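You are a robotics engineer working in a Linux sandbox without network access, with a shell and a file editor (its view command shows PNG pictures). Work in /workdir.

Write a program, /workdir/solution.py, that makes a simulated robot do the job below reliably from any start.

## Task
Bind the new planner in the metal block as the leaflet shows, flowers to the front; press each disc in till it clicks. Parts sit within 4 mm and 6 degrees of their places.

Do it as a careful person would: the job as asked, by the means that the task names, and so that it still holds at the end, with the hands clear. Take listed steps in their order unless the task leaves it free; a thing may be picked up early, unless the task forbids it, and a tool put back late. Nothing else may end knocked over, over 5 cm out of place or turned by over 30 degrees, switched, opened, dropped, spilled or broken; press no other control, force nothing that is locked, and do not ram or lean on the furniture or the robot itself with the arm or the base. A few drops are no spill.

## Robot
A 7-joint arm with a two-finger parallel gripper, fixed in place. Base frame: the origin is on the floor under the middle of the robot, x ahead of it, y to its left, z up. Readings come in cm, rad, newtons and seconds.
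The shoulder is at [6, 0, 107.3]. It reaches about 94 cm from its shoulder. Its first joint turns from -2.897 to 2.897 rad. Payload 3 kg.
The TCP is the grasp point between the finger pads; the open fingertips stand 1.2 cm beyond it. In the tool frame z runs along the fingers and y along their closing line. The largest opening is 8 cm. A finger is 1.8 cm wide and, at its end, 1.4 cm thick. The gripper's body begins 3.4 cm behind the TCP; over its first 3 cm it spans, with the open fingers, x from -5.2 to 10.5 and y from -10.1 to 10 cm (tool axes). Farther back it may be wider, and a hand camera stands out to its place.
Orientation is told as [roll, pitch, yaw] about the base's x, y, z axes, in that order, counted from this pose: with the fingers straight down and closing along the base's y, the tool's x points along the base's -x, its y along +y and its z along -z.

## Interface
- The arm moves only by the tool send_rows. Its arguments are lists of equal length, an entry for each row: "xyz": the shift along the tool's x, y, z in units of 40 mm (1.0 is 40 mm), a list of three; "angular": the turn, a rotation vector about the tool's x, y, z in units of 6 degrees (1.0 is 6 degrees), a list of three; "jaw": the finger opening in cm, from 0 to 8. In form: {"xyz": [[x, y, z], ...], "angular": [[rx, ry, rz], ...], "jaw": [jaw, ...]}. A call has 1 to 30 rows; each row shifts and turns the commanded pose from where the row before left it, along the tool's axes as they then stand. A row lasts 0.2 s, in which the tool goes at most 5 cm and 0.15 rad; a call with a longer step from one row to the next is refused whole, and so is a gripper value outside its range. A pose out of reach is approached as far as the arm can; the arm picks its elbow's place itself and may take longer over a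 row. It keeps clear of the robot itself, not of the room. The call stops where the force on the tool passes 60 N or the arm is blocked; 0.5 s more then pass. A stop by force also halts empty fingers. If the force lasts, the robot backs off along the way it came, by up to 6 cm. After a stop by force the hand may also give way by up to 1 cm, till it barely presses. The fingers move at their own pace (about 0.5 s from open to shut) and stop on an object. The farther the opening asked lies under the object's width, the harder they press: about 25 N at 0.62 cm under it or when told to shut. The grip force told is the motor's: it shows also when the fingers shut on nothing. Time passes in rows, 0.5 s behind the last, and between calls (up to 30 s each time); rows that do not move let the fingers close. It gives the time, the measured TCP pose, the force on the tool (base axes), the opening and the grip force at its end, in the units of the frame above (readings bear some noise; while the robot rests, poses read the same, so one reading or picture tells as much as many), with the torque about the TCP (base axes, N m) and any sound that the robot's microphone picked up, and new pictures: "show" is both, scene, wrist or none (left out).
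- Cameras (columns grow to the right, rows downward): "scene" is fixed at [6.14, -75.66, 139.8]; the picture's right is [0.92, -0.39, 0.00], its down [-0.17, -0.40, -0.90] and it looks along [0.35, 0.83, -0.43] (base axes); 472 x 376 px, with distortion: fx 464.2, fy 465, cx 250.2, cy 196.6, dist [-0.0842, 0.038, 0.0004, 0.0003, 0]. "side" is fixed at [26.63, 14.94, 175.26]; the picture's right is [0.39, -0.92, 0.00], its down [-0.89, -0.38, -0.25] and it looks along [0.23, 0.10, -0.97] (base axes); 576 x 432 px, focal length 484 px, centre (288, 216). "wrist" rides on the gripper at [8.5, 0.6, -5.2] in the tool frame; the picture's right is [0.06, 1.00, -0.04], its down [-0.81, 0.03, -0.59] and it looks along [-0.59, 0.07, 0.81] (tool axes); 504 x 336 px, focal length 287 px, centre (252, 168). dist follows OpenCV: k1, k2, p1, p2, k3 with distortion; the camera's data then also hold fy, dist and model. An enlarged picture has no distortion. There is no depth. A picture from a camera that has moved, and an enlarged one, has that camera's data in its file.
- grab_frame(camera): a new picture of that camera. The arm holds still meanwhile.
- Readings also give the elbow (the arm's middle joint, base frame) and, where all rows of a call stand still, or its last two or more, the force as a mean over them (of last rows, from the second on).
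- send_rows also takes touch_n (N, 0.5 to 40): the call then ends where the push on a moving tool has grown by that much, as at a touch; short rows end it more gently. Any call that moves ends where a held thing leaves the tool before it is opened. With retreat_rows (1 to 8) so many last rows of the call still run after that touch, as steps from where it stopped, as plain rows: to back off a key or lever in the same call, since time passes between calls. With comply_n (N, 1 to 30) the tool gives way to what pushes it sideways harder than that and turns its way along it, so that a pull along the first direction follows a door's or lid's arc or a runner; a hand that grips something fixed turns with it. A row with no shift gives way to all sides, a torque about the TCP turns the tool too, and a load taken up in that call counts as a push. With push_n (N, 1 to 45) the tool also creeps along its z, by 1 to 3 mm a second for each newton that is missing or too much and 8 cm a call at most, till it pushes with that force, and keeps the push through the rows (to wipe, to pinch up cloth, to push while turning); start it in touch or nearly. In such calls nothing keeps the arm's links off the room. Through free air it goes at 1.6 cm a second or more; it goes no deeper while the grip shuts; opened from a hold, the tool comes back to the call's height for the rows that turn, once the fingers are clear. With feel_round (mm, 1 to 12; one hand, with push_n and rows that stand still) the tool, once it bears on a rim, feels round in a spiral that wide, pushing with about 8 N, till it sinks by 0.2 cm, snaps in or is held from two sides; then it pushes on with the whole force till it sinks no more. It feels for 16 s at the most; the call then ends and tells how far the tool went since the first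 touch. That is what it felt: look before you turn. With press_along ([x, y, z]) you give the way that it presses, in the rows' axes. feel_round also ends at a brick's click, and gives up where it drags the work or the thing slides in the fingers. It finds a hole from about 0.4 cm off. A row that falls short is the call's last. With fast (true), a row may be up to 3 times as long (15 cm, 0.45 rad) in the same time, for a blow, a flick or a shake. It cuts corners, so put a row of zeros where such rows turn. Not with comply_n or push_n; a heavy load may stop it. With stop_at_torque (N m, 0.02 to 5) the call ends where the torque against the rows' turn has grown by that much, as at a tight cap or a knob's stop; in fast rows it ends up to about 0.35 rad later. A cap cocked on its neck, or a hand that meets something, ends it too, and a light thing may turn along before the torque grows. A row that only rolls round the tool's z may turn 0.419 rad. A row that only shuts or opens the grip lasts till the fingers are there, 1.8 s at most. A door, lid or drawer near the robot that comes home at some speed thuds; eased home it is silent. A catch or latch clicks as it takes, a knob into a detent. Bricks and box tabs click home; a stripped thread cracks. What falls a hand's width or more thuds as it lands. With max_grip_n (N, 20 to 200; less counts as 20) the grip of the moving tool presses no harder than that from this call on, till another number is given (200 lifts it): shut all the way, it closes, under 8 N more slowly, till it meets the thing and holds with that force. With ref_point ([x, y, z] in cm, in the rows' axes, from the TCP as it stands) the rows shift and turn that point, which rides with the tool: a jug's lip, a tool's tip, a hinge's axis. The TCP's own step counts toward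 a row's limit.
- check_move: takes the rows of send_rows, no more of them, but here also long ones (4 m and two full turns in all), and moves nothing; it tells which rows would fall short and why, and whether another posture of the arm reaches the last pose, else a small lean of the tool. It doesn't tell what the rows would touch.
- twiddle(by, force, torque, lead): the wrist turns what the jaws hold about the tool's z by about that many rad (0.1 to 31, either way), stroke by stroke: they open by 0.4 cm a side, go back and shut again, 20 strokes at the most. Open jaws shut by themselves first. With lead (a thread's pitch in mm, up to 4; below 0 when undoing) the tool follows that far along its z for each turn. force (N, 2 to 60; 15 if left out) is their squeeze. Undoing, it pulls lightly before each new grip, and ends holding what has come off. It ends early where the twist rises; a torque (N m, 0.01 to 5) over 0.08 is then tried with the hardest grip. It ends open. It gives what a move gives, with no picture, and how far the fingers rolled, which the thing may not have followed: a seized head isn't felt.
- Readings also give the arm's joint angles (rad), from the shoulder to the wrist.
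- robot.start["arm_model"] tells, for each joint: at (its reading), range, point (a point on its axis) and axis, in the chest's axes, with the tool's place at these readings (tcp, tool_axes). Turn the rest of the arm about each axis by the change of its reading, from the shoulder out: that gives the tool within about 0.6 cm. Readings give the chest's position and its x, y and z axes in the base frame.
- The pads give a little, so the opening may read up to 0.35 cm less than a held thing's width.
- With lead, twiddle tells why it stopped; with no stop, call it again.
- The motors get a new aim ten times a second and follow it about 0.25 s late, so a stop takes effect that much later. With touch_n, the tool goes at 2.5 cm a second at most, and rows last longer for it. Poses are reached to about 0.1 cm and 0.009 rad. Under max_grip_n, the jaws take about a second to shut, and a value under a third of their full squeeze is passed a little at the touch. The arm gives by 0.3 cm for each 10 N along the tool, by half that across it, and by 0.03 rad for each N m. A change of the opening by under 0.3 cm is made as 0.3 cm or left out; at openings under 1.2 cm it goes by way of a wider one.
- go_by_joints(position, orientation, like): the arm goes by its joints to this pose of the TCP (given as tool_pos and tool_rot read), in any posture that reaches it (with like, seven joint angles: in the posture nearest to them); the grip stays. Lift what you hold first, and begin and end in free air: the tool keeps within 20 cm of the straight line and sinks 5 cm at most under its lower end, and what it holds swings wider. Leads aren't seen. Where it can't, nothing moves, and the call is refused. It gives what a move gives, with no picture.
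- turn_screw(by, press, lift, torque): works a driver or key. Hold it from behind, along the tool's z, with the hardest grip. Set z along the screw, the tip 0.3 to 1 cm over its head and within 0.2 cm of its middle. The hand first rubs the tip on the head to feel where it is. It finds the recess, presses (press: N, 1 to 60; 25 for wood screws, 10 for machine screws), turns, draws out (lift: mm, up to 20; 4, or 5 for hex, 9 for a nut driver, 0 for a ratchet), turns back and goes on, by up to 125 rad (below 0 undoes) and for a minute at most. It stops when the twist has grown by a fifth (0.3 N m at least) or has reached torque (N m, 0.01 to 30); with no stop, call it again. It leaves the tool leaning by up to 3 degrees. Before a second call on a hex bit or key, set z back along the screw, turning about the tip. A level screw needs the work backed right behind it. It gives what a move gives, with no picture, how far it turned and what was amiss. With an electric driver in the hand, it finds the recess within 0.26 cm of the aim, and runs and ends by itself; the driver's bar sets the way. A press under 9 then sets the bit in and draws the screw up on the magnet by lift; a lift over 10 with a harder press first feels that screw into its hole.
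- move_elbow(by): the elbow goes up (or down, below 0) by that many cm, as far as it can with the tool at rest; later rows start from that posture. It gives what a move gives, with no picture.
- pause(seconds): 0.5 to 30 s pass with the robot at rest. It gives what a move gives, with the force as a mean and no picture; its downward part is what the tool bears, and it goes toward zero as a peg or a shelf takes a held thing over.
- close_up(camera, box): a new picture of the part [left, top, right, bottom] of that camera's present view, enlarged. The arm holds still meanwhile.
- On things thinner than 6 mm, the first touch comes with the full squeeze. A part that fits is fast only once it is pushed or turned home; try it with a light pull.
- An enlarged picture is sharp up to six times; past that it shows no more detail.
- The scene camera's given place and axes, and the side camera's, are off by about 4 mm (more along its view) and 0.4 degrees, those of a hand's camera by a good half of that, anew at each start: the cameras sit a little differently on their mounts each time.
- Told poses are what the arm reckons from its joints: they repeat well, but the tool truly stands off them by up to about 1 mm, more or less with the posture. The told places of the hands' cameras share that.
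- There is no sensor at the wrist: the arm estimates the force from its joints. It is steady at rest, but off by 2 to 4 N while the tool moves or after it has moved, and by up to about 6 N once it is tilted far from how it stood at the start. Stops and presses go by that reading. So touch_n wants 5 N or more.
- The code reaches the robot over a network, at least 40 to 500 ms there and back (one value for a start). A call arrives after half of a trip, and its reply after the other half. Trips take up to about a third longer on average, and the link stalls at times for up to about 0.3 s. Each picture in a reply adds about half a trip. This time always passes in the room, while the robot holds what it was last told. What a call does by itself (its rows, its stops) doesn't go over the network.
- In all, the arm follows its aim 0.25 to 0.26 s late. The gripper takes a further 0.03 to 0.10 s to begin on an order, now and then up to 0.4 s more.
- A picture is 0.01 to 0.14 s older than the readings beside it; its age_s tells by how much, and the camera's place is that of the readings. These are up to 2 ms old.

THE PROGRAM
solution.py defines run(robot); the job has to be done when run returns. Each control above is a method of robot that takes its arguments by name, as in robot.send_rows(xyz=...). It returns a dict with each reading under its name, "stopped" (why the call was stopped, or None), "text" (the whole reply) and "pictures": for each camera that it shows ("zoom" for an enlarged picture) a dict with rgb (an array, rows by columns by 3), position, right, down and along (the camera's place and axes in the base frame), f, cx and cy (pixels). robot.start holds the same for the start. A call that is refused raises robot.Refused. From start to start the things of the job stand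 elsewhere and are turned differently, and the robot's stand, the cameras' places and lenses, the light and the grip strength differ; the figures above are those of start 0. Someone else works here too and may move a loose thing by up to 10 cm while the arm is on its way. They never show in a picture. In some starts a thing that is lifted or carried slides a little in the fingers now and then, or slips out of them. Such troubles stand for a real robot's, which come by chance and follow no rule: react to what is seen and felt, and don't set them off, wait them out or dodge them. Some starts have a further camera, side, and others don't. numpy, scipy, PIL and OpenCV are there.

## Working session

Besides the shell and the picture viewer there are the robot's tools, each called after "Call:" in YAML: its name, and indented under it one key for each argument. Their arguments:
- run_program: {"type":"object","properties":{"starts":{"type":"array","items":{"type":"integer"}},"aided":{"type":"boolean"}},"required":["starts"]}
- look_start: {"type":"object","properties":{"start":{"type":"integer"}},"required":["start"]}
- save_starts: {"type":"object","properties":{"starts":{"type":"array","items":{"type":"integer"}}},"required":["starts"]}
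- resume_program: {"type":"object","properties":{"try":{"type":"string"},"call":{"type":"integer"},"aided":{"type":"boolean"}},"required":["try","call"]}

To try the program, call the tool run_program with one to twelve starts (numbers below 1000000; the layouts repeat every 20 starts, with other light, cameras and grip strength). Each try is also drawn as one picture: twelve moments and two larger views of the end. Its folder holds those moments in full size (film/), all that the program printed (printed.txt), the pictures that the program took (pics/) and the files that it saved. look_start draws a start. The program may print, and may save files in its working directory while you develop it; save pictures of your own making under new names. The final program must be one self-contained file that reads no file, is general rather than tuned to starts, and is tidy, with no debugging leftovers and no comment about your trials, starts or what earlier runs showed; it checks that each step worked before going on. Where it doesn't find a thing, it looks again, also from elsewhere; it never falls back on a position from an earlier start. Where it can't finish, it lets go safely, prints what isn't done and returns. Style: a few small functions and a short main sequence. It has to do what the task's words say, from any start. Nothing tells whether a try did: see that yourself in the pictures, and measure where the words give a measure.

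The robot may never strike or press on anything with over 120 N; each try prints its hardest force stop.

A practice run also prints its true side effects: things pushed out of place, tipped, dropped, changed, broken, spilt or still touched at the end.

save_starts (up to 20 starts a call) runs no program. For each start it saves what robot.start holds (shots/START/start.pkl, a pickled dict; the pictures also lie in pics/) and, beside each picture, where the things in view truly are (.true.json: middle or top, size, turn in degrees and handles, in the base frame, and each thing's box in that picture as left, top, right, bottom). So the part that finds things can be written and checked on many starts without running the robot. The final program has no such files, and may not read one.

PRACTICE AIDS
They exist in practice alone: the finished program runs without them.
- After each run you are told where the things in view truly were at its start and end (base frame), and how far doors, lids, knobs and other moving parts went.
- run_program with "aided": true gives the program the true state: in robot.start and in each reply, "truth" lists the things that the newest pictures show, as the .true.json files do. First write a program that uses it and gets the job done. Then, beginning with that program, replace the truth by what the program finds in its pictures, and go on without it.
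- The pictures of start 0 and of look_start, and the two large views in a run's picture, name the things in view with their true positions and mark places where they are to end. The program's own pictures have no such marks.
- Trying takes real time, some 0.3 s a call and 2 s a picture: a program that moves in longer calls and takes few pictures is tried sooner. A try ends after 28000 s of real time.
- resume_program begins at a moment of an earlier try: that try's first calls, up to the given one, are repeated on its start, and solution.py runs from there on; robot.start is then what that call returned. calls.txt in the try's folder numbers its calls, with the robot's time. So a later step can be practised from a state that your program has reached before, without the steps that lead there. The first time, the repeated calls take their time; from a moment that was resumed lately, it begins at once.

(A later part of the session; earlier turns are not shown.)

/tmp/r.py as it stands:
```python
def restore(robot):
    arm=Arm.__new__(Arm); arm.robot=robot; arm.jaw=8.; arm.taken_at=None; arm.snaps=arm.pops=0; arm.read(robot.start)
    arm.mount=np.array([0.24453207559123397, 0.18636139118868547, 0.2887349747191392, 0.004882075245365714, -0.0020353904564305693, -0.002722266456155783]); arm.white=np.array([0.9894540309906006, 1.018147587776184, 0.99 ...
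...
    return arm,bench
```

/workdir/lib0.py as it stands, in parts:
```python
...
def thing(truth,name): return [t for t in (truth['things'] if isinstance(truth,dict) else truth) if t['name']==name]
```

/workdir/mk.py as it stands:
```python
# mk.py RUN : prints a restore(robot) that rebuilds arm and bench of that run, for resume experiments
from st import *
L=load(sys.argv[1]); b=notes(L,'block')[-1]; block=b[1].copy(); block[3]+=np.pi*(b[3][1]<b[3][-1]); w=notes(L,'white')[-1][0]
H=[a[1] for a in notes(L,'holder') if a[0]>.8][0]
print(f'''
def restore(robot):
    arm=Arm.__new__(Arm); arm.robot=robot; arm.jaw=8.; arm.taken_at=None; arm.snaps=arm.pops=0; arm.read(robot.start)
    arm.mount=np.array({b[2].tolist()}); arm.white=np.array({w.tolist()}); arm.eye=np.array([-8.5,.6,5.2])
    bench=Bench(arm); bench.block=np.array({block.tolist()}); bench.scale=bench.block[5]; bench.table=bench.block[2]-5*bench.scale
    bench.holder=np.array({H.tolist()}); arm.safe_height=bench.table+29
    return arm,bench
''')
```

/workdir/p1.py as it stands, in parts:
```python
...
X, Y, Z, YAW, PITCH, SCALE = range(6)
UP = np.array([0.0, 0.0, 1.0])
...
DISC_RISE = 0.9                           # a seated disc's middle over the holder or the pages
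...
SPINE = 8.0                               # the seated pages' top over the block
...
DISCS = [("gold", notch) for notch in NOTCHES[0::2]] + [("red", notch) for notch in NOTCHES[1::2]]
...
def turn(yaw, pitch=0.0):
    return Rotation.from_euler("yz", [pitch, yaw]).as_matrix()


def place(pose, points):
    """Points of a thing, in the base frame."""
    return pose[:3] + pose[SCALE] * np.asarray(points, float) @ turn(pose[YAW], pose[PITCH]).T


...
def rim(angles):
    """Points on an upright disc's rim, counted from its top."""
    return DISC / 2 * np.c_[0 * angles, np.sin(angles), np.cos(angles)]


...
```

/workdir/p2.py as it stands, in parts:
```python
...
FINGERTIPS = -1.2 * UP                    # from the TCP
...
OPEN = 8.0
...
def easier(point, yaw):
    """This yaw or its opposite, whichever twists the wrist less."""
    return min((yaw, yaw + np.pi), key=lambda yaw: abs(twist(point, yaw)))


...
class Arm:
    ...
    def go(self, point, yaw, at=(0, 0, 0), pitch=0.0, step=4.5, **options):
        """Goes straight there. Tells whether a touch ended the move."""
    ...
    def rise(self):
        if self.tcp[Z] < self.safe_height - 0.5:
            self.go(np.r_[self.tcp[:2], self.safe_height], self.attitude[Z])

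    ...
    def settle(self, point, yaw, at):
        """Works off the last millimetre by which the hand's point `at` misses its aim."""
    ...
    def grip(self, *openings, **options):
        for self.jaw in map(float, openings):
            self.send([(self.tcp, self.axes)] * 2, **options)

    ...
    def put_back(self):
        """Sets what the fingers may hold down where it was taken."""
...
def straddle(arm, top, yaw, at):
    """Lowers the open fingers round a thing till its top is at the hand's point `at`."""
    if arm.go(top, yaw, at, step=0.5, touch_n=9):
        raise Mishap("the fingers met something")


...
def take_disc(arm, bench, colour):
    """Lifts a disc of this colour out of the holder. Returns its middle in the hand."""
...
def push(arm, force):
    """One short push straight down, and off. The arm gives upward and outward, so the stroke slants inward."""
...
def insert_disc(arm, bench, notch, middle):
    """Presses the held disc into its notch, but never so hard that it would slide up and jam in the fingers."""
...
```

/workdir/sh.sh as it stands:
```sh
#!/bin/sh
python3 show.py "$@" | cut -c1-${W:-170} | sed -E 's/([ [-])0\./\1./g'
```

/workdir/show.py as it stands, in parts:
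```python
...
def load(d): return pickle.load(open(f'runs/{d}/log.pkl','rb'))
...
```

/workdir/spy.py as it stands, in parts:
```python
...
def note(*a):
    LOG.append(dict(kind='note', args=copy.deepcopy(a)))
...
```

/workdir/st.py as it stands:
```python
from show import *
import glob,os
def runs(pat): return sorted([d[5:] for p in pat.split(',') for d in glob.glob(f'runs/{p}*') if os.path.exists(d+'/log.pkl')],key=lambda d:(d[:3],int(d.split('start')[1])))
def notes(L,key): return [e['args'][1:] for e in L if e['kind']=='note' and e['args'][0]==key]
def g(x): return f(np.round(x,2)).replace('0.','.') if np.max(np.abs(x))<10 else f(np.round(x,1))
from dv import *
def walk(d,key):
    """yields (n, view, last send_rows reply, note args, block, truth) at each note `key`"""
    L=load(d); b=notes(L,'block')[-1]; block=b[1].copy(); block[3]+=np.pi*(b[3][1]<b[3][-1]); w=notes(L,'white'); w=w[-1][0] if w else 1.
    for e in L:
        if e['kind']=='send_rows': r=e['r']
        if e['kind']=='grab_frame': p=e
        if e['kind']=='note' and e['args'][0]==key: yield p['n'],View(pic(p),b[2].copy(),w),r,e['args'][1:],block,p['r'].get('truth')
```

```bash
cd /workdir && cat p1.py
```

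```text
"""Binds a disc-bound planner: five pages go into the block's slots, seven discs into their notches.

Everything is found with the hand camera. Lengths are in cm. A pose is [x, y, z, yaw, pitch, scale]
of the middle of a thing's top; the sizes below hold at scale 1, and the scale is measured.
"""
import copy
from contextlib import suppress
from itertools import product

import cv2
import numpy as np
from scipy.ndimage import gaussian_filter1d, maximum_filter1d
from scipy.optimize import least_squares
from scipy.spatial.transform import Rotation

X, Y, Z, YAW, PITCH, SCALE = range(6)
UP = np.array([0.0, 0.0, 1.0])

BLOCK = (22.0, 9.0, 5.0)                  # length, width, height
HOLDER = (22.4, 6.4, 1.8)
COVER = (19.0, 0.3, 12.4)
SECTION = (17.8, 0.5, 11.7)
DISC = 4.4
SLOTS = (1.55, 0.82, 0.0, -0.82, -1.55)   # across the block, from the back to the front
NOTCHES = 2.54 * np.arange(-3, 4)         # along a page
NOTCH_WIDTH = 0.58
SEATS = 3.1 * np.arange(-3, 4)            # along the disc holder
DISC_RISE = 0.9                           # a seated disc's middle over the holder or the pages
RACK_FLOOR = 0.6                          # a page's foot over the table, in the rack
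SPINE = 8.0                               # the seated pages' top over the block

# In the leaflet's order: the pages with their hues, then the discs with their notches.
PAGE_HUES = {"back cover": 268, "blue section": 220, "yellow section": 50, "pink section": 0, "front cover": 168}
DISCS = [("gold", notch) for notch in NOTCHES[0::2]] + [("red", notch) for notch in NOTCHES[1::2]]


# ---------------------------------------------------------------- geometry

def heading(yaw):
    return np.array([np.cos(yaw), np.sin(yaw), 0.0])


def wrap(angle, period=2 * np.pi):
    return (angle + period / 2) % period - period / 2


def turn(yaw, pitch=0.0):
    return Rotation.from_euler("yz", [pitch, yaw]).as_matrix()


def place(pose, points):
    """Points of a thing, in the base frame."""
    return pose[:3] + pose[SCALE] * np.asarray(points, float) @ turn(pose[YAW], pose[PITCH]).T


def shifted(pose, offset):
    return np.r_[place(pose, offset), pose[YAW:]]


def gaps(pose, size, points):
    """The level distances from a box to these points."""
    local = ((points - pose[:3]) @ turn(pose[YAW]))[:, :2]
    return np.linalg.norm(np.maximum(abs(local) - np.multiply(size[:2], pose[SCALE] / 2), 0), axis=1)


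def grid(xs, ys, zs=0.0):
    return np.stack(np.meshgrid(xs, ys, zs), -1).squeeze()


def page_size(name):
    return COVER if "cover" in name else SECTION


def outline(*lines):
    """Short pieces (middle, end, is a bright ridge) of lines (from, to, pieces, is a bright ridge)."""
    rows = [np.r_[p + (q - p) / 2, q, ridge] for a, b, count, ridge in lines
            for p, q in zip(np.linspace(a, b, count + 1), np.linspace(a, b, count + 1)[1:])]
    return np.array(rows)


def box_lines(size, eye=(0, 0)):
    """A box's four sides against the table: at its top, or at its foot where they face the eye."""
    x, y, height = size[X] / 2, size[Y] / 2, size[Z]
    return ([(*grid([0.3 - x, x - 0.3], s * y, -height * (s * eye[Y] > y)), 14, False) for s in (-1, 1)]
            + [(*grid(s * x, [0.3 - y, y - 0.3], -height * (s * eye[X] > x)), 10, False) for s in (-1, 1)])


def silhouette(view, pose, size):
    return view, outline(*box_lines(size, (view.position - pose[:3]) @ turn(pose[YAW])))


def teeth(size):
    """Where each tooth of a page's notched edge begins and ends."""
    sides = np.r_[-size[X] / 2, NOTCHES - NOTCH_WIDTH / 2, NOTCHES + NOTCH_WIDTH / 2, size[X] / 2]
    return np.sort(sides).reshape(-1, 2)


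def page_face(size):
    """The edges of a page that show from its -y side; at a section's top, those of its white leaves."""
    sides, y = teeth(size).ravel(), size[Y] / 2
    tops, pieces = ([y], 2) if size == COVER else ([-0.17, 0.2], 1)
    return outline(*[((x, -y, -0.2), (x, -y, -1.1), 1, False) for x in sides[1:-1]],
                   *[((x, -y, -0.2), (x, -y, -3.2), 4, False) for x in sides[[0, -1]]],
                   *[((a + 0.2, s, 0), (b - 0.2, s, 0), pieces, False) for a, b in teeth(size) for s in tops])


def page_top(size):
    """The edges of a page that show from above."""
    y = size[Y] / 2
    return outline(*[((a + 0.2, s, 0), (b - 0.2, s, 0), 2, False) for a, b in teeth(size) for s in (-y, y)],
                   *[((x, -0.7 * y, 0), (x, 0.7 * y, 0), 2, False) for x in teeth(size).ravel()])


def rim(angles):
    """Points on an upright disc's rim, counted from its top."""
    return DISC / 2 * np.c_[0 * angles, np.sin(angles), np.cos(angles)]


STACK = grid([-9.7, 9.7], [-1.9, 1.9], [0, SPINE + 0.2])   # the corners of the pages in the block
BLOCK_OUTLINE = outline(*box_lines(BLOCK), *[((-8.5, y, 0), (8.5, y, 0), 8, True)
                                             for y in (-1.23, -0.41, 0.41, 1.23)])
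BLOCK_SIDES = outline(*box_lines(BLOCK)[:2])
BLOCK_ENDS = outline(*[(*grid(x * BLOCK[X] / 2, [2.6 * y, 4.3 * y]), 3, False) for x in (-1, 1) for y in (-1, 1)])
DISC_FLANKS = outline(*[(*rim(side * np.r_[a, a + 0.12]), 1, False)
                        for side in (-1, 1) for a in np.arange(0.8, 1.6, 0.12)])
FLAT_DISC = outline(*[(*0.97 * rim(np.r_[a, a + 0.2])[:, ::-1], 1, False) for a in np.arange(0, 6.2, 0.2)])


# ---------------------------------------------------------------- pictures

class View:
    """A hand-camera picture. `mount` corrects the camera's told place and axes."""

    def __init__(self, picture, mount, white=1.0):
        self.rgb = np.ascontiguousarray(picture["rgb"] / white, np.float32)
        self.position = np.array(picture["position"], float)
        self.axes = np.column_stack([picture[k] for k in ("right", "down", "along")])
        self.focal = picture["f"]
        self.centre = np.array([picture["cx"], picture["cy"]]) - 0.5
        self.mount = mount

    def project(self, points):
        seen = (points - self.position) @ self.axes - self.mount[:3]
        seen = seen @ Rotation.from_rotvec(self.mount[3:]).as_matrix()
        return seen[..., :2] / np.maximum(seen[..., 2:], 0.1) * self.focal + self.centre

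    def altered(self, **changes):
        view = copy.copy(self)
        vars(view).update(changes)
        return view

    def without(self, corners):
        """This view with a box blanked out."""
        hull = cv2.convexHull(self.project(corners.reshape(-1, 3)).astype(np.int32))
        return self.altered(rgb=cv2.fillConvexPoly(self.rgb.copy(), hull, (np.nan,) * 3))

    def pixels(self, where):
        """Colours at picture coordinates; NaN outside the picture."""
        flat = where.reshape(len(where), -1, 2).astype(np.float32)
        colours = cv2.remap(self.rgb, flat, None, cv2.INTER_LINEAR, borderValue=(np.nan,) * 3)
        return colours.reshape(where.shape[:-1] + (3,))

    def colours(self, pose, points):
        return self.pixels(self.project(place(pose, points)))

    def colour(self, pose, points):
        colours = self.colours(pose, points).reshape(-1, 3)
        return np.ma.median(np.ma.masked_invalid(colours), 0).filled(0)

    def frame(self, height, yaw=0.0):
        """The level pose at this height that the camera looks at."""
        along = self.axes[:, 2]
        return np.r_[self.position + along * (height - self.position[Z]) / along[Z], yaw, 0, 1]


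def find_edges(view, pose, model, reach):
    """For each piece of the model: the sharpest edge within `reach` pixels, its normal, and if there is one."""
    middle = view.project(place(pose, model[:, :3]))
    along = view.project(place(pose, model[:, 3:6])) - middle
    normal = along[:, ::-1] * [1, -1] / np.linalg.norm(along, axis=1, keepdims=True)
    steps = np.arange(-reach - 3, reach + 3.1, 0.5)
    profile = view.pixels(middle[:, None, None] + steps[:, None, None] * normal[:, None, None]
                          + np.linspace(-1, 1, 9)[:, None] * along[:, None, None]).mean(2)
    ridge = model[:, 6] > 0
    sharp = np.linalg.norm(gaussian_filter1d(profile, 1.5, axis=1, order=1), axis=2)
    sharp[ridge] = -3 * gaussian_filter1d(profile[ridge].mean(2), 2.2, axis=1, order=2) * (reach <= 2)
    inside = np.isfinite(profile).all((1, 2))
    sharp = np.nan_to_num(sharp)
    index = sharp[:, 6:-6].argmax(1) + 6
    before, peak, after = (sharp[np.arange(len(index)), index + k] for k in (-1, 0, 1))
    offset = steps[index] + 0.25 * np.clip((before - after) / np.minimum(before - 2 * peak + after, -1e-6), -1, 1)
    found = inside & (peak >= np.maximum(before, after)) & (peak > 1.0)
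    return middle + offset[:, None] * normal, normal, found, inside


def fit(sights, pose, slack, reaches=(6, 3, 2, 2), mount_slack=0.0):
    """Lays a thing's edges onto pictures; a sight is (view, model). The pose may change by about `slack`,
    the camera's mount by about `mount_slack`. Returns the share of edges that agree in the poorer
    sights, and the pose."""
    mount = sights[0][0].mount
    start = np.r_[pose, mount]
    slack = np.r_[slack, np.broadcast_to(mount_slack, 6)]
    spread = np.diag(slack)[:, slack > 0]
    change = np.zeros(spread.shape[1])

    def misses(change):
        state = start + spread @ change
        mount[:] = state[6:]
        return [((view.project(place(state[:6], model[:, :3])) - at) * normal).sum(1)[found]
                for (view, model), (at, normal, found, _) in zip(sights, edges)]

    def costs(change, soft):
        return np.r_[soft * np.arctan(np.concatenate(misses(change)) / soft), 0.5 * change]

    for reach in reaches:
        edges = [find_edges(view, pose, model, reach) for view, model in sights]
        change = least_squares(costs, change, args=(max(0.6, reach / 5),)).x
        pose = (start + spread @ change)[:6]
    shares = [np.sum(abs(miss) < 1.2) / max(inside.sum(), len(inside) / 4)
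              for miss, (*_, inside) in zip(misses(change), edges)]
    return sorted(shares)[len(shares) // 3], pose


def best(scored):
    return max(scored, key=lambda item: item[0], default=(0, None))


def find_bar(view, height, weights, inner, outer):
    """The (contrast, pose) at which a mix of log colours is highest in all inner boxes against all outer
    ones. A box is (x, y, length, width) and stands for its mirror images too."""
    cell, peaks = 0.4, []
    cells = grid(*[np.arange(-55, 55, cell)] * 2)

    def means(plan, boxes):
        for x, y, *size in boxes:
            counts = [int(extent / cell) | 1 for extent in size]
            mean = cv2.sepFilter2D(plan, -1, *[np.full(n, 1 / n) for n in counts])
            for dx, dy in {(x, y), (-x, y), (x, -y), (-x, -y)}:
                yield np.roll(mean, (round(dy / cell), round(dx / cell)), (0, 1))

    for yaw in np.radians(np.arange(0, 180, 3)):
        frame = view.frame(height, yaw)
        plan = np.log(view.colours(frame, cells) + 10) @ np.float32(weights)
        contrast = np.nan_to_num(np.min(list(means(plan, inner)), 0) - np.max(list(means(plan, outer)), 0))
        contrast = cv2.GaussianBlur(contrast, (0, 0), 1)
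        peaks.append((contrast.max(), shifted(frame, cells.reshape(-1, 3)[contrast.argmax()])))
    return best(peaks)


def spot_block(view, table):
    """Fine dark lines in a plain frame."""
    lines = view.altered(rgb=cv2.morphologyEx(view.rgb, cv2.MORPH_BLACKHAT, np.ones((5, 5))))
    return find_bar(lines, table + BLOCK[Z], (0.33, 0.33, 0.33), [(0, 0, 5, 3), (6.5, 0, 5, 3)],
                    [(0, 3.2, 6, 1), (6.5, 3.2, 6, 1), (10.4, 0, 1, 6)])


def edge_plan(view, pose, cells):
    """For these cells of a plane: near 1 on an edge along its y, near -1 on an edge along its x."""
    plan = cv2.GaussianBlur(np.log(view.colours(pose, cells) + 20), (0, 0), 0.7)
    across, along = (np.nan_to_num(np.linalg.norm(g, axis=2)) for g in np.gradient(plan, axis=(0, 1)))
    return (along - across) / (along + across + 0.03)


def spot_moved_block(views, last):
    """The pose near the last one that best shows the block's sides and corners; pages may hide the rest."""
    cells, peaks = grid(*[np.arange(-192, 192) / 8] * 2), []
    x, y = np.abs(np.meshgrid(np.arange(-88, 89) / 8, np.arange(-36, 37) / 8))
    border = 3.0 * (x == BLOCK[X] / 2) * (y > 2.8) - (y == BLOCK[Y] / 2)
    near = np.linalg.norm(cells, axis=2) < 13
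    for yaw in last[YAW] + np.radians(np.arange(-30, 31)):
        pose = np.r_[last[:3], yaw, last[PITCH:]]
        score = near * cv2.filter2D(sum(edge_plan(view, pose, cells) for view in views), -1, border)
        peaks.append((score.max(), shifted(pose, cells.reshape(-1, 3)[score.argmax()])))
    return best(peaks)[1]


def fit_block(views, pose):
    sights = list(product([view.without(place(pose, STACK)) for view in views], (BLOCK_SIDES, BLOCK_ENDS)))
    return fit(sights, pose, [0.5, 0.5, 0, 0.03, 0, 0], (3, 2, 2))


def label_brightness(view, block, side):
    """The middle of a flank against its ends; the front's label is dark."""
    middle, ends = (view.colour(block, grid(xs, side * BLOCK[Y] / 2, [-3, -2.5, -2])).sum()
                    for xs in (np.arange(-4, 4.1, 0.5), [-8, -7, 7, 8]))
    return middle / (ends + 1)


def spot_holder(view, table):
    """A dark, reddish bar."""
    return find_bar(view, table + HOLDER[Z], (1, -1.5, -0.5), [(0, 0, 7, 5.4), (7.6, 0, 6, 5.4)],
                    [(0, 5.2, 7, 2), (7.6, 5.2, 6, 2), (13.2, 0, 2, 6)])


def hue_saturation(colours):
    """Hues in degrees, and saturations from 0 to 1."""
    hsv = cv2.cvtColor(np.nan_to_num(colours).reshape(1, -1, 3).astype(np.float32) + 5, cv2.COLOR_RGB2HSV)
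    return np.moveaxis(hsv.reshape(colours.shape)[..., :2], -1, 0)


def spot_rack(view, table, block):
    """The (area, pose) of the largest patch of cool colours, the covers', away from the block."""
    frame, cells = view.frame(table + 9), grid(*[np.arange(-55, 55, 0.5)] * 2)
    rest = view.without(place(block, grid([-11, 11], [-3, 3], [0, SPINE + 1])))
    hue, saturation = hue_saturation(rest.colours(frame, cells))
    cool = (abs(hue - 215) < 75) & (saturation > 0.25)
    area = cv2.GaussianBlur(cool.astype(np.float32), (0, 0), 12)
    return area.max(), shifted(frame, cells.reshape(-1, 3)[area.argmax()])


def notched_edges(view, frame, size, yaws):
    """Poses near `frame` at which the picture looks most like the top of a page: [(score, pose)]."""
    cell, peaks = 0.1, []
    cells = grid(np.arange(-19, 19, cell), np.arange(-17, 17, cell))
    xs = np.arange(-110, 111) * cell
    comb = np.exp(-((xs[:, None] - teeth(size).ravel()) / 0.13) ** 2 / 2).max(1)
    comb = comb / comb.sum() - (comb < 0.1) / np.sum(comb < 0.1)
    for yaw in yaws:
        pose = np.r_[frame[:3], yaw, frame[PITCH:]]
        cuts = cv2.sepFilter2D(edge_plan(view, pose, cells), -1, comb, np.full(7, 1 / 7))
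        scores = cuts.max(1)
        for row in np.flatnonzero((scores == maximum_filter1d(scores, 31)) & (scores > 0.12)):
            peaks.append((scores[row], shifted(pose, cells[row, cuts[row].argmax()])))
    kept = []
    for score, pose in sorted(peaks, key=lambda peak: -peak[0]):
        if all(abs((pose - other)[:3] @ heading(other[YAW] + np.pi / 2)) > 2.5 for _, other in kept):
            kept.append((score, pose))
    return kept[:7]


def fit_face(view, size, pose, alongs=(0,), acrosses=(-0.3, 0, 0.3, 0.6)):
    starts = [shifted(pose, [x, y, 0]) for x, y in product(alongs, acrosses)]
    return best(fit([(view, page_face(size))], start, [0.5, 0.5, 0.05, 0.02, 0, 0], (4, 2, 2)) for start in starts)


def page_name(view, size, pose):
    """Which page has the colour of these teeth."""
    hue, saturation = hue_saturation(view.colour(pose, grid(NOTCHES[1:] - 1.27, -size[Y] / 2, [-0.3, -0.6, -0.9])))
    name = min(PAGE_HUES, key=lambda name: abs(wrap(PAGE_HUES[name] - hue, 360)))
    return name if page_size(name) == size and saturation > 0.15 else None


def shows_flowers(view, pose):
    """Whether the front cover's -y side has other colours than its own."""
    face = grid(np.arange(-7, 7, 0.2), -COVER[Y] / 2, np.arange(-7, -2, 0.2))
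    hue, saturation = hue_saturation(view.colours(pose, face))
    note("flowers", np.mean((abs(hue - PAGE_HUES["front cover"]) > 50)[saturation > 0]))  #D
    return np.mean((abs(hue - PAGE_HUES["front cover"]) > 50) & (saturation > 0)) > 0.1


def read_rack(view, rack, names):
    """The poses of these pages in the rack, by name. `rack` is a guess, on the table."""
    found = []
    for size in (COVER, SECTION):
        tops = shifted(rack, [0, 0, RACK_FLOOR + size[Z]])
        for score, guess in notched_edges(view, tops, size, rack[YAW] + np.radians(np.arange(-4, 5))):
            share, pose = fit_face(view, size, guess)
            if share > 0.5 and score + share > 1.0:
                found.append((score + share, page_name(view, size, pose), pose))
                note("page", found[-1][1], score, share, pose)  #D
    return {name: pose for _, name, pose in sorted(found, key=lambda page: page[0]) if name in names}


def fit_holder(view, pose):
    dimmed = view.altered(rgb=view.rgb / 5)   # so that faint edges don't count
    starts = [shifted(pose, [x, y, 0]) for x, y in product(np.linspace(-1.8, 1.8, 7), (-0.6, 0, 0.6))]
    return best(fit([silhouette(dimmed, pose, HOLDER)], start, [1, 1, 0.05, 0.05, 0, 0], (5, 3, 2))
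                for start in starts)


def read_seat(views, holder, seat):
    """What this seat of the holder shows: gold, red or, if it is hardly more vivid than the wood, empty."""
    crowns = foot = wood = 0
    for view in views:
        eye = (view.position - holder[:3]) @ turn(holder[YAW])
        crown = [seat, 0, DISC_RISE] + 0.98 * rim(np.arctan2(eye[Y], eye[Z]) + np.linspace(-0.9, 0.9, 11))
        crowns += np.array([view.colour(holder, crown + [lean, 0, 0]) for lean in (0, -0.25, 0.25, -0.5, 0.5)])
        foot += view.colour(holder, grid(seat, np.linspace(-1.5, 1.5, 11)))
        wood += view.colour(holder, grid(SEATS, -2.7))
    vivid = (np.ptp(crowns[0]) + 3 * np.ptp(foot)) / np.ptp(wood)
    hue = wrap(hue_saturation(max(crowns, key=np.ptp))[0], 360)
    note("vivid", vivid)  #D
    return "empty" if vivid < 3.6 else "gold" if hue > 22 else "red"


def spot_flat_disc(view, table):
    """The (share, pose) of the circle of a disc's size that has edges along the largest share of it."""
    frame, cells = view.frame(table + 0.4), grid(*[np.arange(-250, 250) / 5] * 2)
    plan = cv2.GaussianBlur(np.log(view.colours(frame, cells) + 20), (0, 0), 0.7)
    across, along = np.nan_to_num(np.gradient(plan, axis=(0, 1)))
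    edges = np.sum((along + 1j * across) ** 2, 2)   # squared, so that opposite directions count alike
    spokes = grid(*[np.arange(-12, 13) / 5] * 2) @ [1, 1j, 0]
    ring = spokes ** 2 * (abs(abs(spokes) - DISC / 2) < 0.15)
    shares = sum(cv2.filter2D(part(edges / (abs(edges) + 4e-4)), -1, part(ring / abs(ring).sum()))
                 for part in (np.real, np.imag))
    return shares.max(), shifted(frame, cells.reshape(-1, 3)[shares.argmax()])
```

```bash
cd /workdir && sed -n 312,345p p2.py; echo ------; sed -n '/^# -.* discs$/,$p' p2_049.py; echo -----; cat e16.py; cat spy.py; cat t19.py; cat t58.py
```

```text
            share, pose = fit_block(views, spot_moved_block(views, self.block))
            note("refind", share, pose)  #D
            if share > 0.75 and np.linalg.norm(pose[:2] - guess[:2]) < 2:
                self.block = pose
                return
            guess = pose
        raise Trouble("the block was not found")

    def find_seat(self, content):
        """The pose of the first seat along the holder that shows this content, a colour or "empty"."""
        height = self.table + HOLDER[Z] * self.scale
        for guess in self.guesses(f"{content} seat", self.holder, lambda view: spot_holder(view, self.table), 0.4):
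            above = self.arm.view(guess, easier(guess, guess[YAW] + np.pi / 2), (8, 0, -28), 0.6)
            self.arm.untwist()
            seen = spot_holder(above, self.table)[1]
            starts = [np.r_[pose[:2], height, easier(pose, pose[YAW] + np.pi / 2) - np.pi / 2, 0, self.scale]
                      for pose in (seen, guess) if np.linalg.norm(pose[:2] - guess[:2]) < 12]
            front = self.arm.view(starts[0], starts[0][YAW] + np.pi / 2, (4, 0, -17))
            share, pose = best(fit_holder(front, start) for start in starts)
            note("holder", share, pose)  #D
            if share > 0.8:
                self.holder = pose
                for seat in SEATS * np.cos(self.along_holder() - pose[YAW]):
                    if read_seat((above, front), pose, seat) == content:
                        return shifted(pose, [seat, 0, DISC_RISE])

    def find_flat_disc(self):
        for guess in self.guesses("missing disc", None, lambda view: spot_flat_disc(view, self.table), 0.76, 30):
            above = self.arm.view(guess, azimuth(guess), (8, 0, -24), 0.6)
            share, disc = fit([(above, FLAT_DISC)], guess, [1, 1, 0, 0, 0, 0.03], (12, 6, 3, 2))
            note("flat", share, guess, disc)  #D
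            if share > 0.7:
                return disc

------
# ---------------------------------------------------------------- discs

DISC_GRIP = 0.25 * UP                     # a disc's top, from the TCP
PRESSES = ((0, 28), (0, 40), (0.12, 48), (-0.12, 48), (0, 48),   # cm aside and newtons, in turn
           (0.25, 48), (-0.25, 48), (0.4, 48), (-0.4, 48), (0.55, 48), (-0.55, 48))


def take_disc(arm, bench, colour):
    """Lifts a disc of this colour out of the holder. Returns its middle in the hand."""
    seat = reach_disc(arm, bench, colour)
    yaw = seat[YAW] + np.pi / 2
    face = arm.view(seat, easier(seat, seat[YAW]), (4, 0, -14))
    share, disc = fit([(face, DISC_FLANKS)], seat, [0.2, 0.2, 0, 0, 0, 0], (5, 3, 2))
    rolled = np.clip((disc - seat)[:3] @ heading(yaw), -0.3, 0.3) * (share > 0.5)
    note("rolled", share, rolled, disc)  #D
    top = place(seat, [0, rolled, DISC / 2])
    arm.jaw = 1.7
    arm.travel(top, yaw, -6 * UP)
    sight = silhouette(arm.look(), bench.holder, HOLDER)
    share, _ = fit([sight], bench.holder, [0.2, 0.2, 0.1, 0.01, 0, 0], (3, 2))
    note("pre disc", share)  #D
    if share < 0.4:
        raise Mishap("the holder was not where it had been seen")
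    straddle(arm, top, yaw, DISC_GRIP)
    arm.settle(top, yaw, DISC_GRIP)
    arm.pinch()
    middle = (top - DISC / 2 * bench.scale * UP - arm.tcp) @ arm.axes * [1, 0, 1]
    arm.go(arm.tcp + 3 * UP, yaw, step=1)
    return middle


def push(arm, force):
    """One short push straight down, and off. The arm gives upward and outward, so the stroke slants inward."""
    give = (0.01 + 0.0008 * radius(arm.tcp)) * UP + 0.015 * heading(azimuth(arm.tcp))
    arm.send([(arm.tcp - part / 3 * force * give, arm.axes) for part in (1, 2, 3)])
    load = np.clip(arm.reply["contact_force"][Z], 0, force)
    note("load", arm.reply["contact_force"][Z])  #D
    arm.send([(arm.tcp + part / 3 * load * give, arm.axes) for part in (1, 2, 3)])


def press_home(arm, homes, yaw, at):
    """Presses the hand's point `at` onto these places in turn, harder and harder, till one clicks or yields."""
    snaps = arm.snaps
    for (aside, force), home in product(PRESSES, homes):
        point = place(home, [0, aside, 0])
        arm.go(point + 2.6 * UP, yaw, at, step=1)
        arm.settle(point + 2.6 * UP, yaw, at)
        touched = arm.go(point - 0.8 * UP, yaw, at, step=0.15, touch_n=8)
        note("touch", arm.snaps > snaps, (arm.tcp + arm.axes @ at - home[:3]) @ turn(home[YAW]))  #D
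        if touched and arm.snaps == snaps:
            push(arm, force)
            note("press", arm.snaps > snaps, aside, force)  #D
        if arm.snaps > snaps or not touched:
            if abs(aside) > 0.2:              # the pages lean: draw them upright
                arm.go(arm.tcp + home[:3] - point, yaw, step=0.1)
            return
        arm.go(point + 2.6 * UP, yaw, at, step=1)
    raise Mishap("it did not click in")


def insert_disc(arm, bench, notch, middle):
    bench.check_block(bench.across())
    home, yaw = shifted(bench.block, [notch, 0, SPINE + DISC_RISE]), bench.across()
    arm.travel(place(home, [0, 0, 4]), yaw, middle)
    press_home(arm, [home], yaw, middle)
    arm.release(1.0)
    arm.go(place(home, [0, 0, 4]), yaw, FINGERTIPS, step=1)
    bench.filled.append(notch)


def secure_discs(arm, bench):
    """Presses with the shut fingertips if the last disc has not clicked in, or if any has come loose again."""
    tops = [shifted(bench.block, [notch, 0, SPINE + DISC_RISE + DISC / 2]) for notch in bench.filled[::-1]]
    for _ in range(len(tops) + 3):
        if arm.snaps - arm.pops >= len(tops):
            return
        note("fingertips")  #D
        arm.grip(0)
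        press_home(arm, tops if arm.pops else tops[:1], bench.across(), FINGERTIPS)
        arm.go(arm.tcp + 2 * UP, bench.across())
    raise Trouble("a disc did not click in")


def bind_disc(arm, bench, colour, notch):
    for _ in range(6):
        try:
            if notch not in bench.filled:
                insert_disc(arm, bench, notch, take_disc(arm, bench, colour))
            return secure_discs(arm, bench)
        except Mishap as mishap:
            print(f"A {colour} disc: {mishap}.")
            arm.put_back()
    raise Trouble(f"a {colour} disc is not in its notch")


# ---------------------------------------------------------------- the job

def run(robot):
    arm = Arm(robot)
    bench = Bench(arm)
    left = [*PAGE_HUES, *(f"{colour} disc" for colour, _ in DISCS)]
    try:
        bench.measure_block()
        for name, slot in zip(PAGE_HUES, SLOTS):
            note("PAGE", name)  #D
            bind_page(arm, bench, name, slot)
            del left[0]
        for colour, notch in DISCS:
            note("DISC", colour, notch)  #D
            bind_disc(arm, bench, colour, notch)
            del left[0]
    except (Trouble, robot.Refused) as trouble:
        print(f"Stopped: {trouble}. Not done: {', '.join(left)}.")
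        arm.put_back()
    arm.rise()
    arm.jaw = arm.jaw and OPEN  #D
    arm.view(bench.block, bench.across(), (8, 0, -28), 0.6)  #D
-----

def _run(robot):
    arm,bench=restore(robot)
    note("block",1,bench.block,arm.mount,{-1:0,1:1})
    try:
        for colour,notch in DISCS:
            note("DISC", colour, notch); bind_disc(arm,bench,colour,notch)
    except Trouble as t: print(t); arm.put_back()
    arm.rise()


# ---- development logging
import pickle, traceback, time
LOG = []
def note(*a):
    LOG.append(dict(kind='note', args=copy.deepcopy(a)))
class Spy:
    def __init__(s, robot):
        s._r = robot; s.start = robot.start; s.Refused = robot.Refused; s.n = 0
        LOG.append(dict(kind='start', truth=robot.start.get('truth')))
    def __getattr__(s, name):
        def call(**kw):
            r = getattr(s._r, name)(**kw); s.n += 1
            e = {k: v for k, v in r.items() if k != 'pictures'}
            for cam, pic in (r.get('pictures') or {}).items():
                e['pic'] = dict(pic, rgb=cv2.imencode('.png', pic['rgb'])[1])
            LOG.append(dict(kind=name, n=s.n, kw=kw, r=e))
            return r
        return call
_run = run
def run(robot):
    try:
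        _run(Spy(robot))
    except Exception:
        traceback.print_exc(); print(traceback.format_exc()[-600:])
    pickle.dump(LOG, open('log.pkl', 'wb'))
# live truth during calls lo..hi: block, pages, nearest disc in the estimated block frame (changes only)
from t12 import *
d=sys.argv[1]; lo,hi=int(sys.argv[2]),int(sys.argv[3])
L=load(d); blk=notes(L,'block')[-1]; b=blk[1].copy(); b[3]+=np.pi*(blk[3][1]<blk[3][-1]); last={}
for e in L:
    if e['kind']=='send_rows' and lo<=e['n']<=hi:
        T=e['r']['truth']; o=''
        for n,k in zip(['binding block',*PAGE_HUES,'binding disc'],['BL','ba','bl','ye','pi','fr','D']):
            t=thing(T,n)
            if t:
                t=min(t,key=lambda t:np.linalg.norm(np.subtract(t['centre'],e['r']['tool_pos'])))
                cur=(tuple(t['centre']),t['tilt'],t['yaw'])
                if last.get(n)!=cur: o+=f" {k}{g((np.array(cur[0])-b[:3])@turn(b[3]))}t{cur[1]}y{wrap(cur[2]-np.degrees(b[3]),180):.0f}"
                last[n]=cur
        if o or e['r'].get('heard'): print(e['n'],np.round(e['r']['contact_force']@turn(b[3])).astype(int),o,e['r'].get('heard') or '')
# press trace with true across offsets of the pressed disc / the others / yellow
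from st import *
from lib0 import thing
for d in runs(sys.argv[1]):
    L=load(d); n=0; o=d; b=notes(L,'block')[-1]; A=turn(b[1][3]+np.pi*(b[3][1]<b[3][-1])); tb=None
    for e in L:
        n=e.get('n',n)
        if e['kind']=='note':
            a=e['args']
            if a[0]=='DISC': o+=f'\n {n}:'
            if a[0]=='felt': o+=f" felt{a[1]:.2f} err{a[1]+a[2]-tb['foot_top_z'][1]:.2f}"
            if a[0]=='fingertips': o+=' | tips'
            if a[0]=='touch':
                D=sorted([np.array(t['centre']) for t in thing(r['truth'],'binding disc') if t['centre'][2]>tb['centre'][2]+8],key=lambda c:np.linalg.norm(c-r['tool_pos'])); y=[((c-tb['centre'])@A)[1] for c in D]
                if y: o+=f" y{y[0]:.2f}"+(f"/{np.mean(y[1:]):.2f}" if y[1:] else '')+(f" b{D[0][2]+2.2*b[1][5]-r['tool_pos'][2]:.2f}" if r['width']>.2 else '')
            if a[0]=='load': o+=f' L{a[1]:.0f}'
        elif 'r' in e:
            if e['kind']=='send_rows': r=e['r']
            tb=(thing(e['r'].get('truth') or [],'binding block') or [tb])[0]
            if e['r'].get('heard'): o+=f" <{e['r']['heard']}>"
            if e['r'].get('stopped') and 'as was asked' not in e['r']['stopped']: o+=f" STOP@{n} {e['r']['stopped'][17:70]}"
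    print(o.replace('0.','.') if len(sys.argv)>2 else '\n'.join(l for l in o.replace('0.','.').split('\n') if 'start' in l or 'tips' in l or 'STOP' in l or 'pop' in l))
```

```bash
cd /workdir && python3 t58.py 051 full | cut -c1-220 | head -120
```

```text
051_start259
 0: y-.07 b.11 L27 | tips y.60 L31 | tips y1.18 L47 | tips y.38 L47 | tips y.28 <snap> L47
 88: y-.06/-.03 b.10 L26 | tips y-.19/-.03 L33 | tips y-.19/-.03 <snap> L49
 174: y-.13/.00 b.15 L29 | tips y.64/-.06 L36 | tips y.19/.00 <snap> L50
 256: y-.10/-.01 b.15 L30 | tips y1.51/-.01 L35 | tips y.44/-.38 L52 | tips y.34/-.38 L50 | tips y.12/.06 <snap> L52
 374: y.03/-.04 b.07 L30 | tips y.61/-.01 L36 | tips y.16/-.03 <snap> L54
 448: y-.13/-.04 b.16 L34 | tips y.41/-.05 L41 | tips y.09/-.05 <snap> STOP@522  the force on the tool passed its limit at 60 N (the  L5
 524: y.02/-.24 b.16 L28 <thud, thud> | tips y.03/.03
```

```bash
cd /workdir && python3 t19.py 051_start259 20 90 | cut -c1-200; echo; ./sh.sh 051_start259 24 50 | cut -c1-200
```

```text
20 [-1  0  0]  BL[-.06 .02 -2.43]t0y-0 ba[-.03 1.55 1.77]t0y-0 bl[-.14 .83 2.17]t0y-0 ye[-.06 .02 2.17]t0y-0 pi[-.12 -.83 2.17]t0y-0 fr[-.09 -1.5 1.77]t1y-0 D[-25.3 -18.1 -2.2]t1y2 
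21 [1 0 0]  D[-25.4 -18.2 0.7]t1y2 
22 [0 2 1]  D[-25.4 -18. 22.2]t0y2 
23 [2 2 1]  D[-3. -4.9 22.1]t0y-0 
25 [2 0 0]  D[-7.5 -0. 22.1]t0y1 
26 [1 0 0]  D[-7.5 -0. 12.8]t0y-0 
27 [-1  1  1]  D[-7.5 -0. 11.4]t1y-0 
28 [0 0 2]  bl[-.01 .88 2.17]t0y-0 ye[.03 -.02 2.17]t0y-0 pi[.01 -.78 2.17]t0y-0 fr[. -1.54 1.77]t2y-0 D[-7.44 -.05 8.77]t0y-0 
29 [ 1  0 27]  ye[-.02 .12 2.07]t0y-0 D[-7.49 .09 8.77]t1y-0 
30 [0 1 0]  ye[.03 -.02 2.17]t0y-0 D[-7.44 -.05 8.77]t0y-0 
31 [ 0  1 -1]  D[-7.53 -.23 8.77]t5y-0 
37 [-1  1  0]  D[-7.54 -.01 8.77]t6y-0 
38 [-1  1  0]  D[-7.47 .62 8.77]t10y-0 
39 [-1  2  1]  D[-7.52 .76 8.77]t15y-0 
42 [ 0 -1 -1]  D[-7.47 .62 8.77]t11y-0 
43 [-1  0 31]  bl[-.01 .88 2.07]t0y-0 D[-7.56 .66 8.77]t12y-0 
44 [1 1 3]  bl[-.01 .88 2.17]t0y-0 D[-7.56 .66 8.77]t11y-0 
45 [ 0  1 -1]  D[-7.43 .71 8.77]t14y-0 
49 [0 0 0]  bl[.04 .74 2.17]t2y-0 D[-7.49 .09 8.77]t7y-0 
50 [0 0 0]  ye[-.06 .02 2.17]t0y-0 D[-7.48 .85 8.77]t29y-0 
51 [ 0  0 -2]  ba[.01 1.64 1.77]t0y-0 ye[-.02 .12 2.17]t0y-0 D[-7.49 1.07 8.77]t34y-0 
54 [1 1 0]  bl[-.05 .79 2.17]t1y-0 D[-7.54 1.2 8.77]t34y-0 
55 [-2  1 47]  ba[.01 1.64 1.77]t1y-0 bl[-.01 .88 2.07]t0y-0 D[-7.59 1.33 8.77]t34y-0 
56 [0 2 0]  ba[-.03 1.55 1.77]t0y-0 bl[-.01 .88 2.17]t1y-0 D[-7.54 1.2 8.77]t33y-0 
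57 [ 0  1 -1]  ba[.01 1.64 1.77]t1y-0 bl[-.01 .88 2.17]t0y-0 D[-7.46 1.38 8.77]t34y-0 
62 [-1  0  0]  ba[.02 1.41 1.77]t1y-0 ye[-.01 -.11 2.17]t2y-0 D[-7.45 .18 8.77]t27y-0 
63 [-1 -1  0]  D[-7.46 .4 8.77]t33y-0 
71 [-1  1  0]  D[-7.46 .4 8.77]t32y-0 
72 [ 1  0 47]  bl[-.01 .88 2.07]t0y-0 D[-7.55 .44 8.67]t32y-0 
73 [2 0 1]  bl[-.01 .88 2.17]t0y-0 D[-7.46 .4 8.77]t32y-0 
80 [ 0  0 -1]  ye[.03 -.02 2.17]t0y-0 fr[-.04 -1.63 1.77]t2y-0 D[-7.54 -.01 8.77]t48y1 
81 [ 0  0 -1]  ye[-.02 .12 2.17]t0y-0 D[-7.5 .31 8.77]t56y1 
85 [1 1 2]  ye[.03 -.02 2.17]t0y-0 
86 [ 2 -2 47]  bl[-.01 .88 2.07]t0y-0 ye[-.02 .12 2.17]t0y-0 D[-7.5 .31 8.67]t55y1 snap
87 [-1  0  2]  bl[-.01 .88 2.17]t0y-0 ye[-.02 .12 2.17]t1y-0 D[-7.54 .22 8.77]t56y1 
88 [0 1 0]  ye[.03 -.02 2.17]t0y-0 D[-7.54 -.01 8.77]t55y1 
89 [-2  1 -1]  D[-19.2 -17.8 -2.2]t4y2 

24 check block 1. [.023 .041 .] .
27 settled [.031 .017 -.002] .001
28   > 359.3 [27.4, 43.21, 89.05] [-.003, .003, -2.719] F [-.3, .1, 2.0] w .37 ["stopped in row 21: the force on the tool changed by as much as was asked; the comman
28 touch False [.085 .064 -.008]
29 load 26.8
30 press False 0 26.19
32 fingertips
36 settled [-.02 -.031 .101] -.
41 settled [.009 -.018 -.026] -.
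42   > 384.5 [27.31, 43.24, 90.4] [.0, .0, 1.995] F [.6, .2, -.6] w .0 ["stopped in row 21: the force on the tool changed by as much as was asked; the commanded pos
42 touch False [.033 .104 .056]
43 load 31.2
44 press False 0 32
45 fingertips
48 settled [.041 .05 .031] -.
```

```bash
cd /workdir
cat > e17.py <<'E'

def rim_press(arm, bench, notch, force, along, up):
    point, yaw = place(bench.block, [notch + along, 0, SPINE + DISC_RISE + up]), easier(bench.block, bench.block[YAW])
    arm.jaw = 7.0
    arm.go(point + 3 * UP, yaw, FINGERTIPS)
    straddle(arm, point, yaw, FINGERTIPS)
    arm.settle(point, yaw, FINGERTIPS)
    note("rim0", along, up, force)
    arm.grip(4.5 * bench.scale, 2.6)
    note("rim1")
    push(arm, force)
    note("rim2")
    arm.grip(5.5)
    arm.go(point + 3 * UP, yaw, FINGERTIPS, step=1)
    note("rim3")

def _run(robot):
    arm,bench=restore(robot)
    note("block",1,bench.block,arm.mount,{-1:0,1:1})
    try:
        for k,(colour,notch) in enumerate(DISCS):
            note("DISC", colour, notch)
            insert_disc(arm, bench, notch, take_disc(arm, bench, colour))
            for force in (30, 44, 48):
                if arm.snaps - arm.pops < len(bench.filled):
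                    rim_press(arm, bench, notch, force, (0, .55)[k % 2], (1.1, 1.1, 1.4, 1.4)[k % 4])
    except (Trouble, Mishap) as t: print(t); arm.put_back()
    arm.rise()
E
python3 mk.py 036_start259 > /tmp/r.py; cat /tmp/r.py; cat p1.py p2.py spy.py /tmp/r.py e17.py > solution.py; python3 -c "import solution"
cat > t59.py <<'E'
# rim-press trace
from st import *
from lib0 import thing
for d in runs(sys.argv[1]):
    L=load(d); n=0; o=d; b=notes(L,'block')[-1]; A=turn(b[1][3]+np.pi*(b[3][1]<b[3][-1])); tb=None
    for e in L:
        n=e.get('n',n)
        if e['kind']=='note':
            a=e['args']
            if a[0]=='DISC': o+=f'\n {n}:'
            if a[0]=='rim0': o+=f'\n    rim@{n}{a[1:]}'
            if a[0] in('touch','rim0','rim1','rim2','rim3'):
                D=sorted([np.array(t['centre']) for t in thing(r['truth'],'binding disc') if t['centre'][2]>tb['centre'][2]+8],key=lambda c:abs(((c-r['tool_pos'])@A)[0])); y=[((c-tb['centre'])@A)[1] for c in D]
                if y: o+=f" y{y[0]:.2f}"+(f"/{np.mean(y[1:]):.2f}" if y[1:] else '')
                if a[0] in('rim1','rim2'): o+=f" w{r['width']:.2f} g{r['grasp_force']:.0f} F{np.round(r['contact_force']@A).astype(int)}"
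            if a[0]=='load': o+=f" L{a[1]:.0f}(w{r['width']:.2f})"
        elif 'r' in e:
            if e['kind']=='send_rows': r=e['r']
            tb=(thing(e['r'].get('truth') or [],'binding block') or [tb])[0]
            if e['r'].get('heard'): o+=f" <{e['r']['heard']}>"
            if e['r'].get('stopped') and 'as was asked' not in e['r']['stopped']: o+=f" STOP@{n} {e['r']['stopped'][17:70]}"
    print(o.replace('0.','.'))
E
```

```text
def restore(robot):
    arm=Arm.__new__(Arm); arm.robot=robot; arm.jaw=8.; arm.taken_at=None; arm.snaps=arm.pops=0; arm.read(robot.start)
    arm.mount=np.array([0.24453207559123397, 0.18636139118868547, 0.2887349747191392, 0.004882075245365714, -0.0020353904564305693, -0.002722266456155783]); arm.white=np.array([0.9894540309906006, 1.018147587776184, 0.992961049079895]); arm.eye=np.array([-8.5,.6,5.2])
    bench=Bench(arm); bench.block=np.array([24.196218998491727, 49.966616508644805, 78.22889008933477, 1.9945661107851809, 0.0, 0.9833619734924203]); bench.scale=bench.block[5]; bench.table=bench.block[2]-5*bench.scale
    bench.holder=np.array([48.55593319632937, 39.902638007941626, 75.08397123367632, 5.164781448181656, 0.0, 0.9833619734924203]); arm.safe_height=bench.table+29
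    return arm,bench
```

Call:
resume_program:
  try: "036_start259"
  call: 197
  aided: true

```text
start 259: the program ran to its end; ended at 916 s after 384 calls; force stops 0; side effects: none; picture: runs/052_start259/film.png
truly, at the start (base frame, cm): binding block middle [24.2, 49.9, 75.8], turned 114.0 degrees; front cover middle [8.3, 71.5, 80.0], turned -55.0 degrees; pink section middle [14.9, 76.1, 79.7], turned 125.0 degrees; yellow section middle [1.9, 67.1, 79.7], turned 125.0 degrees; blue section middle [11.6, 73.8, 79.7], turned 125.0 degrees; back cover middle [5.1, 69.2, 80.0], turned -55.0 degrees; binding disc middle [49.8, 37.1, 76.0], turned -64.0 degrees; binding disc middle [44.4, 48.1, 76.0], turned -64.0 degrees; binding disc middle [51.1, 34.3, 76.0], turned -64.0 degrees; binding disc middle [52.5, 31.6, 76.0], turned 116.0 degrees; binding disc middle [47.1, 42.6, 76.0], turned 116.0 degrees; binding disc middle [45.8, 45.3, 76.0], turned -64.0 degrees; binding disc middle [48.4, 39.8, 76.0], turned 116.0 degrees; disc rack middle [48.4, 39.8, 74.2], turned -64.0 degrees
truly, at the end (base frame, cm): binding block middle [24.4, 50.0, 75.8], turned 115.0 degrees; front cover middle [25.8, 50.7, 80.0], turned 115.0 degrees; pink section middle [25.1, 50.4, 80.4], turned 115.0 degrees; yellow section middle [24.3, 50.0, 80.4], turned 115.0 degrees; blue section middle [23.6, 49.7, 80.4], turned 115.0 degrees; back cover middle [23.0, 49.4, 80.0], turned -65.0 degrees; binding disc middle [25.4, 47.8, 87.0], turned 115.0 degrees; binding disc middle [22.2, 54.4, 87.0], turned 115.0 degrees; binding disc middle [27.5, 43.2, 87.0], turned 115.0 degrees; binding disc middle [25.8, 45.2, 87.0], turned -65.0 degrees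; binding disc middle [21.1, 56.8, 87.0], turned -65.0 degrees; binding disc middle [42.3, 53.7, 73.5], turned 79.0 degrees; binding disc middle [23.2, 52.3, 87.0], turned -64.0 degrees; page rack middle [8.4, 71.6, 75.0], turned -55.0 degrees; leaflet middle [48.1, 74.6, 86.6], turned -64.0 degrees; disc rack middle [48.4, 39.9, 74.2], turned -64.0 degrees
```

```bash
cd /workdir && python3 t59.py 052 | cut -c1-220; cat runs/052_start259/printed.txt
```

```text
052_start259
 0: y-.07 L7(w.37)
    rim@33(0, 1.1, 30) y-.21 y.01 w3.63 g29 F[0 0 0] L28(w3.63) y.01 w3.63 g29 F[1 1 3] y-.21
    rim@42(0, 1.1, 44) y-.21 y.01 w3.66 g29 F[1 1 0] <snap> L41(w3.66) y-.12 w3.66 g29 F[0 1 3] y.01
 48: y.13/-.03 L24(w.37)
    rim@80(.55, 1.1, 30) y.35/-.03 y-.01/.01 w3.75 g29 F[-1  1  0] L29(w3.72) y-.10/-.03 w3.75 g29 F[0 1 2] y.03/.01
    rim@88(.55, 1.1, 44) y.03/.01 y.03/.01 w3.63 g29 F[ 1 -1  0] <snap> L43(w3.63) y-.10/-.12 w3.63 g28 F[1 1 1] y.03/.01
 94: y.10/.02 L26(w.37)
    rim@138(0, 1.4, 30) y.19/.02 y.06/-.11 w3.29 g29 F[-1  1  0] L28(w3.25) y.06/.00 w3.25 g28 F[ 0 -1  2] y.10/.00
    rim@146(0, 1.4, 44) y.10/.00 y-.03/.11 w2.82 g8 F[-1  0  6] <snap> L49(w2.79) y-.03/-.06 w2.82 g7 F[1 2 4] y.06/.02
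 152: y-.01/.02 L26(w.37)
    rim@188(.55, 1.4, 30) y.30/.02 y-.05/.06 w2.70 g4 F[1 0 5] L34(w2.67) y-.05/.09 w2.70 g4 F[0 0 6] y-.46/.02
    rim@196(.55, 1.4, 44) y-.46/.02 y-.05/-.05 w2.85 g6 F[2 1 5] <snap> L48(w2.82) y-.14/-.16 w2.85 g6 F[1 0 5] y-.01/.02
 202: y-.06/.04 L26(w.37)
    rim@242(0, 1.1, 30) y.47/.00 y.03/-.35 w3.63 g29 F[0 1 2] L31(w3.63) y.03/-.36 w3.63 g29 F[0 1 1] y.47/-.35
    rim@250(0, 1.1, 44) y.47/-.35 y.25/-.31 w3.60 g28 F[0 1 3] L47(w3.56) y.25/-.32 w3.60 g28 F[0 2 5] y.38/-.31
    rim@260(0, 1.1, 48) y.38/-.31 y.25/-.32 w3.56 g28 F[1 1 0] L48(w3.56) y.25/-.32 w3.56 g28 F[-2  2  3] y.38/-.32
 266: y.31/-.18 L25(w.37)
    rim@299(.55, 1.1, 30) y.41/-.20 y.27/-.20 w3.63 g29 F[0 0 0] L32(w3.63) y.18/-.21 w3.60 g28 F[0 1 1] y.41/-.20
    rim@310(.55, 1.1, 44) y.41/-.20 y.27/-.18 w3.63 g29 F[1 0 1] L44(w3.63) y.18/-.18 w3.63 g29 F[1 1 1] y.27/-.23
    rim@318(.55, 1.1, 48) y.27/-.23 y.27/-.23 w3.66 g29 F[0 1 0] L48(w3.66) y.31/-.15 w3.66 g29 F[ 0  0 -1] y.31/-.21
 324: y.16/-.14 L26(w.37)
    rim@358(0, 1.4, 30) y.34/-.10 y.21/.27 w2.79 g5 F[0 1 7] L36(w2.76) y.21/.27 w2.79 g5 F[1 1 6] y.61/.31
    rim@366(0, 1.4, 44) y.61/.31 y.26/.19 w2.85 g8 F[1 1 5] L48(w2.82) y.16/.19 w2.85 g9 F[-2  1  5] y.29/.21
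    rim@377(0, 1.4, 48) y.29/.21 y.20/.19 w3.35 g29 F[ 1 -1 -1] L48(w3.32) y.20/.16 w3.32 g28 F[-1  1  2] y.20/.20
```

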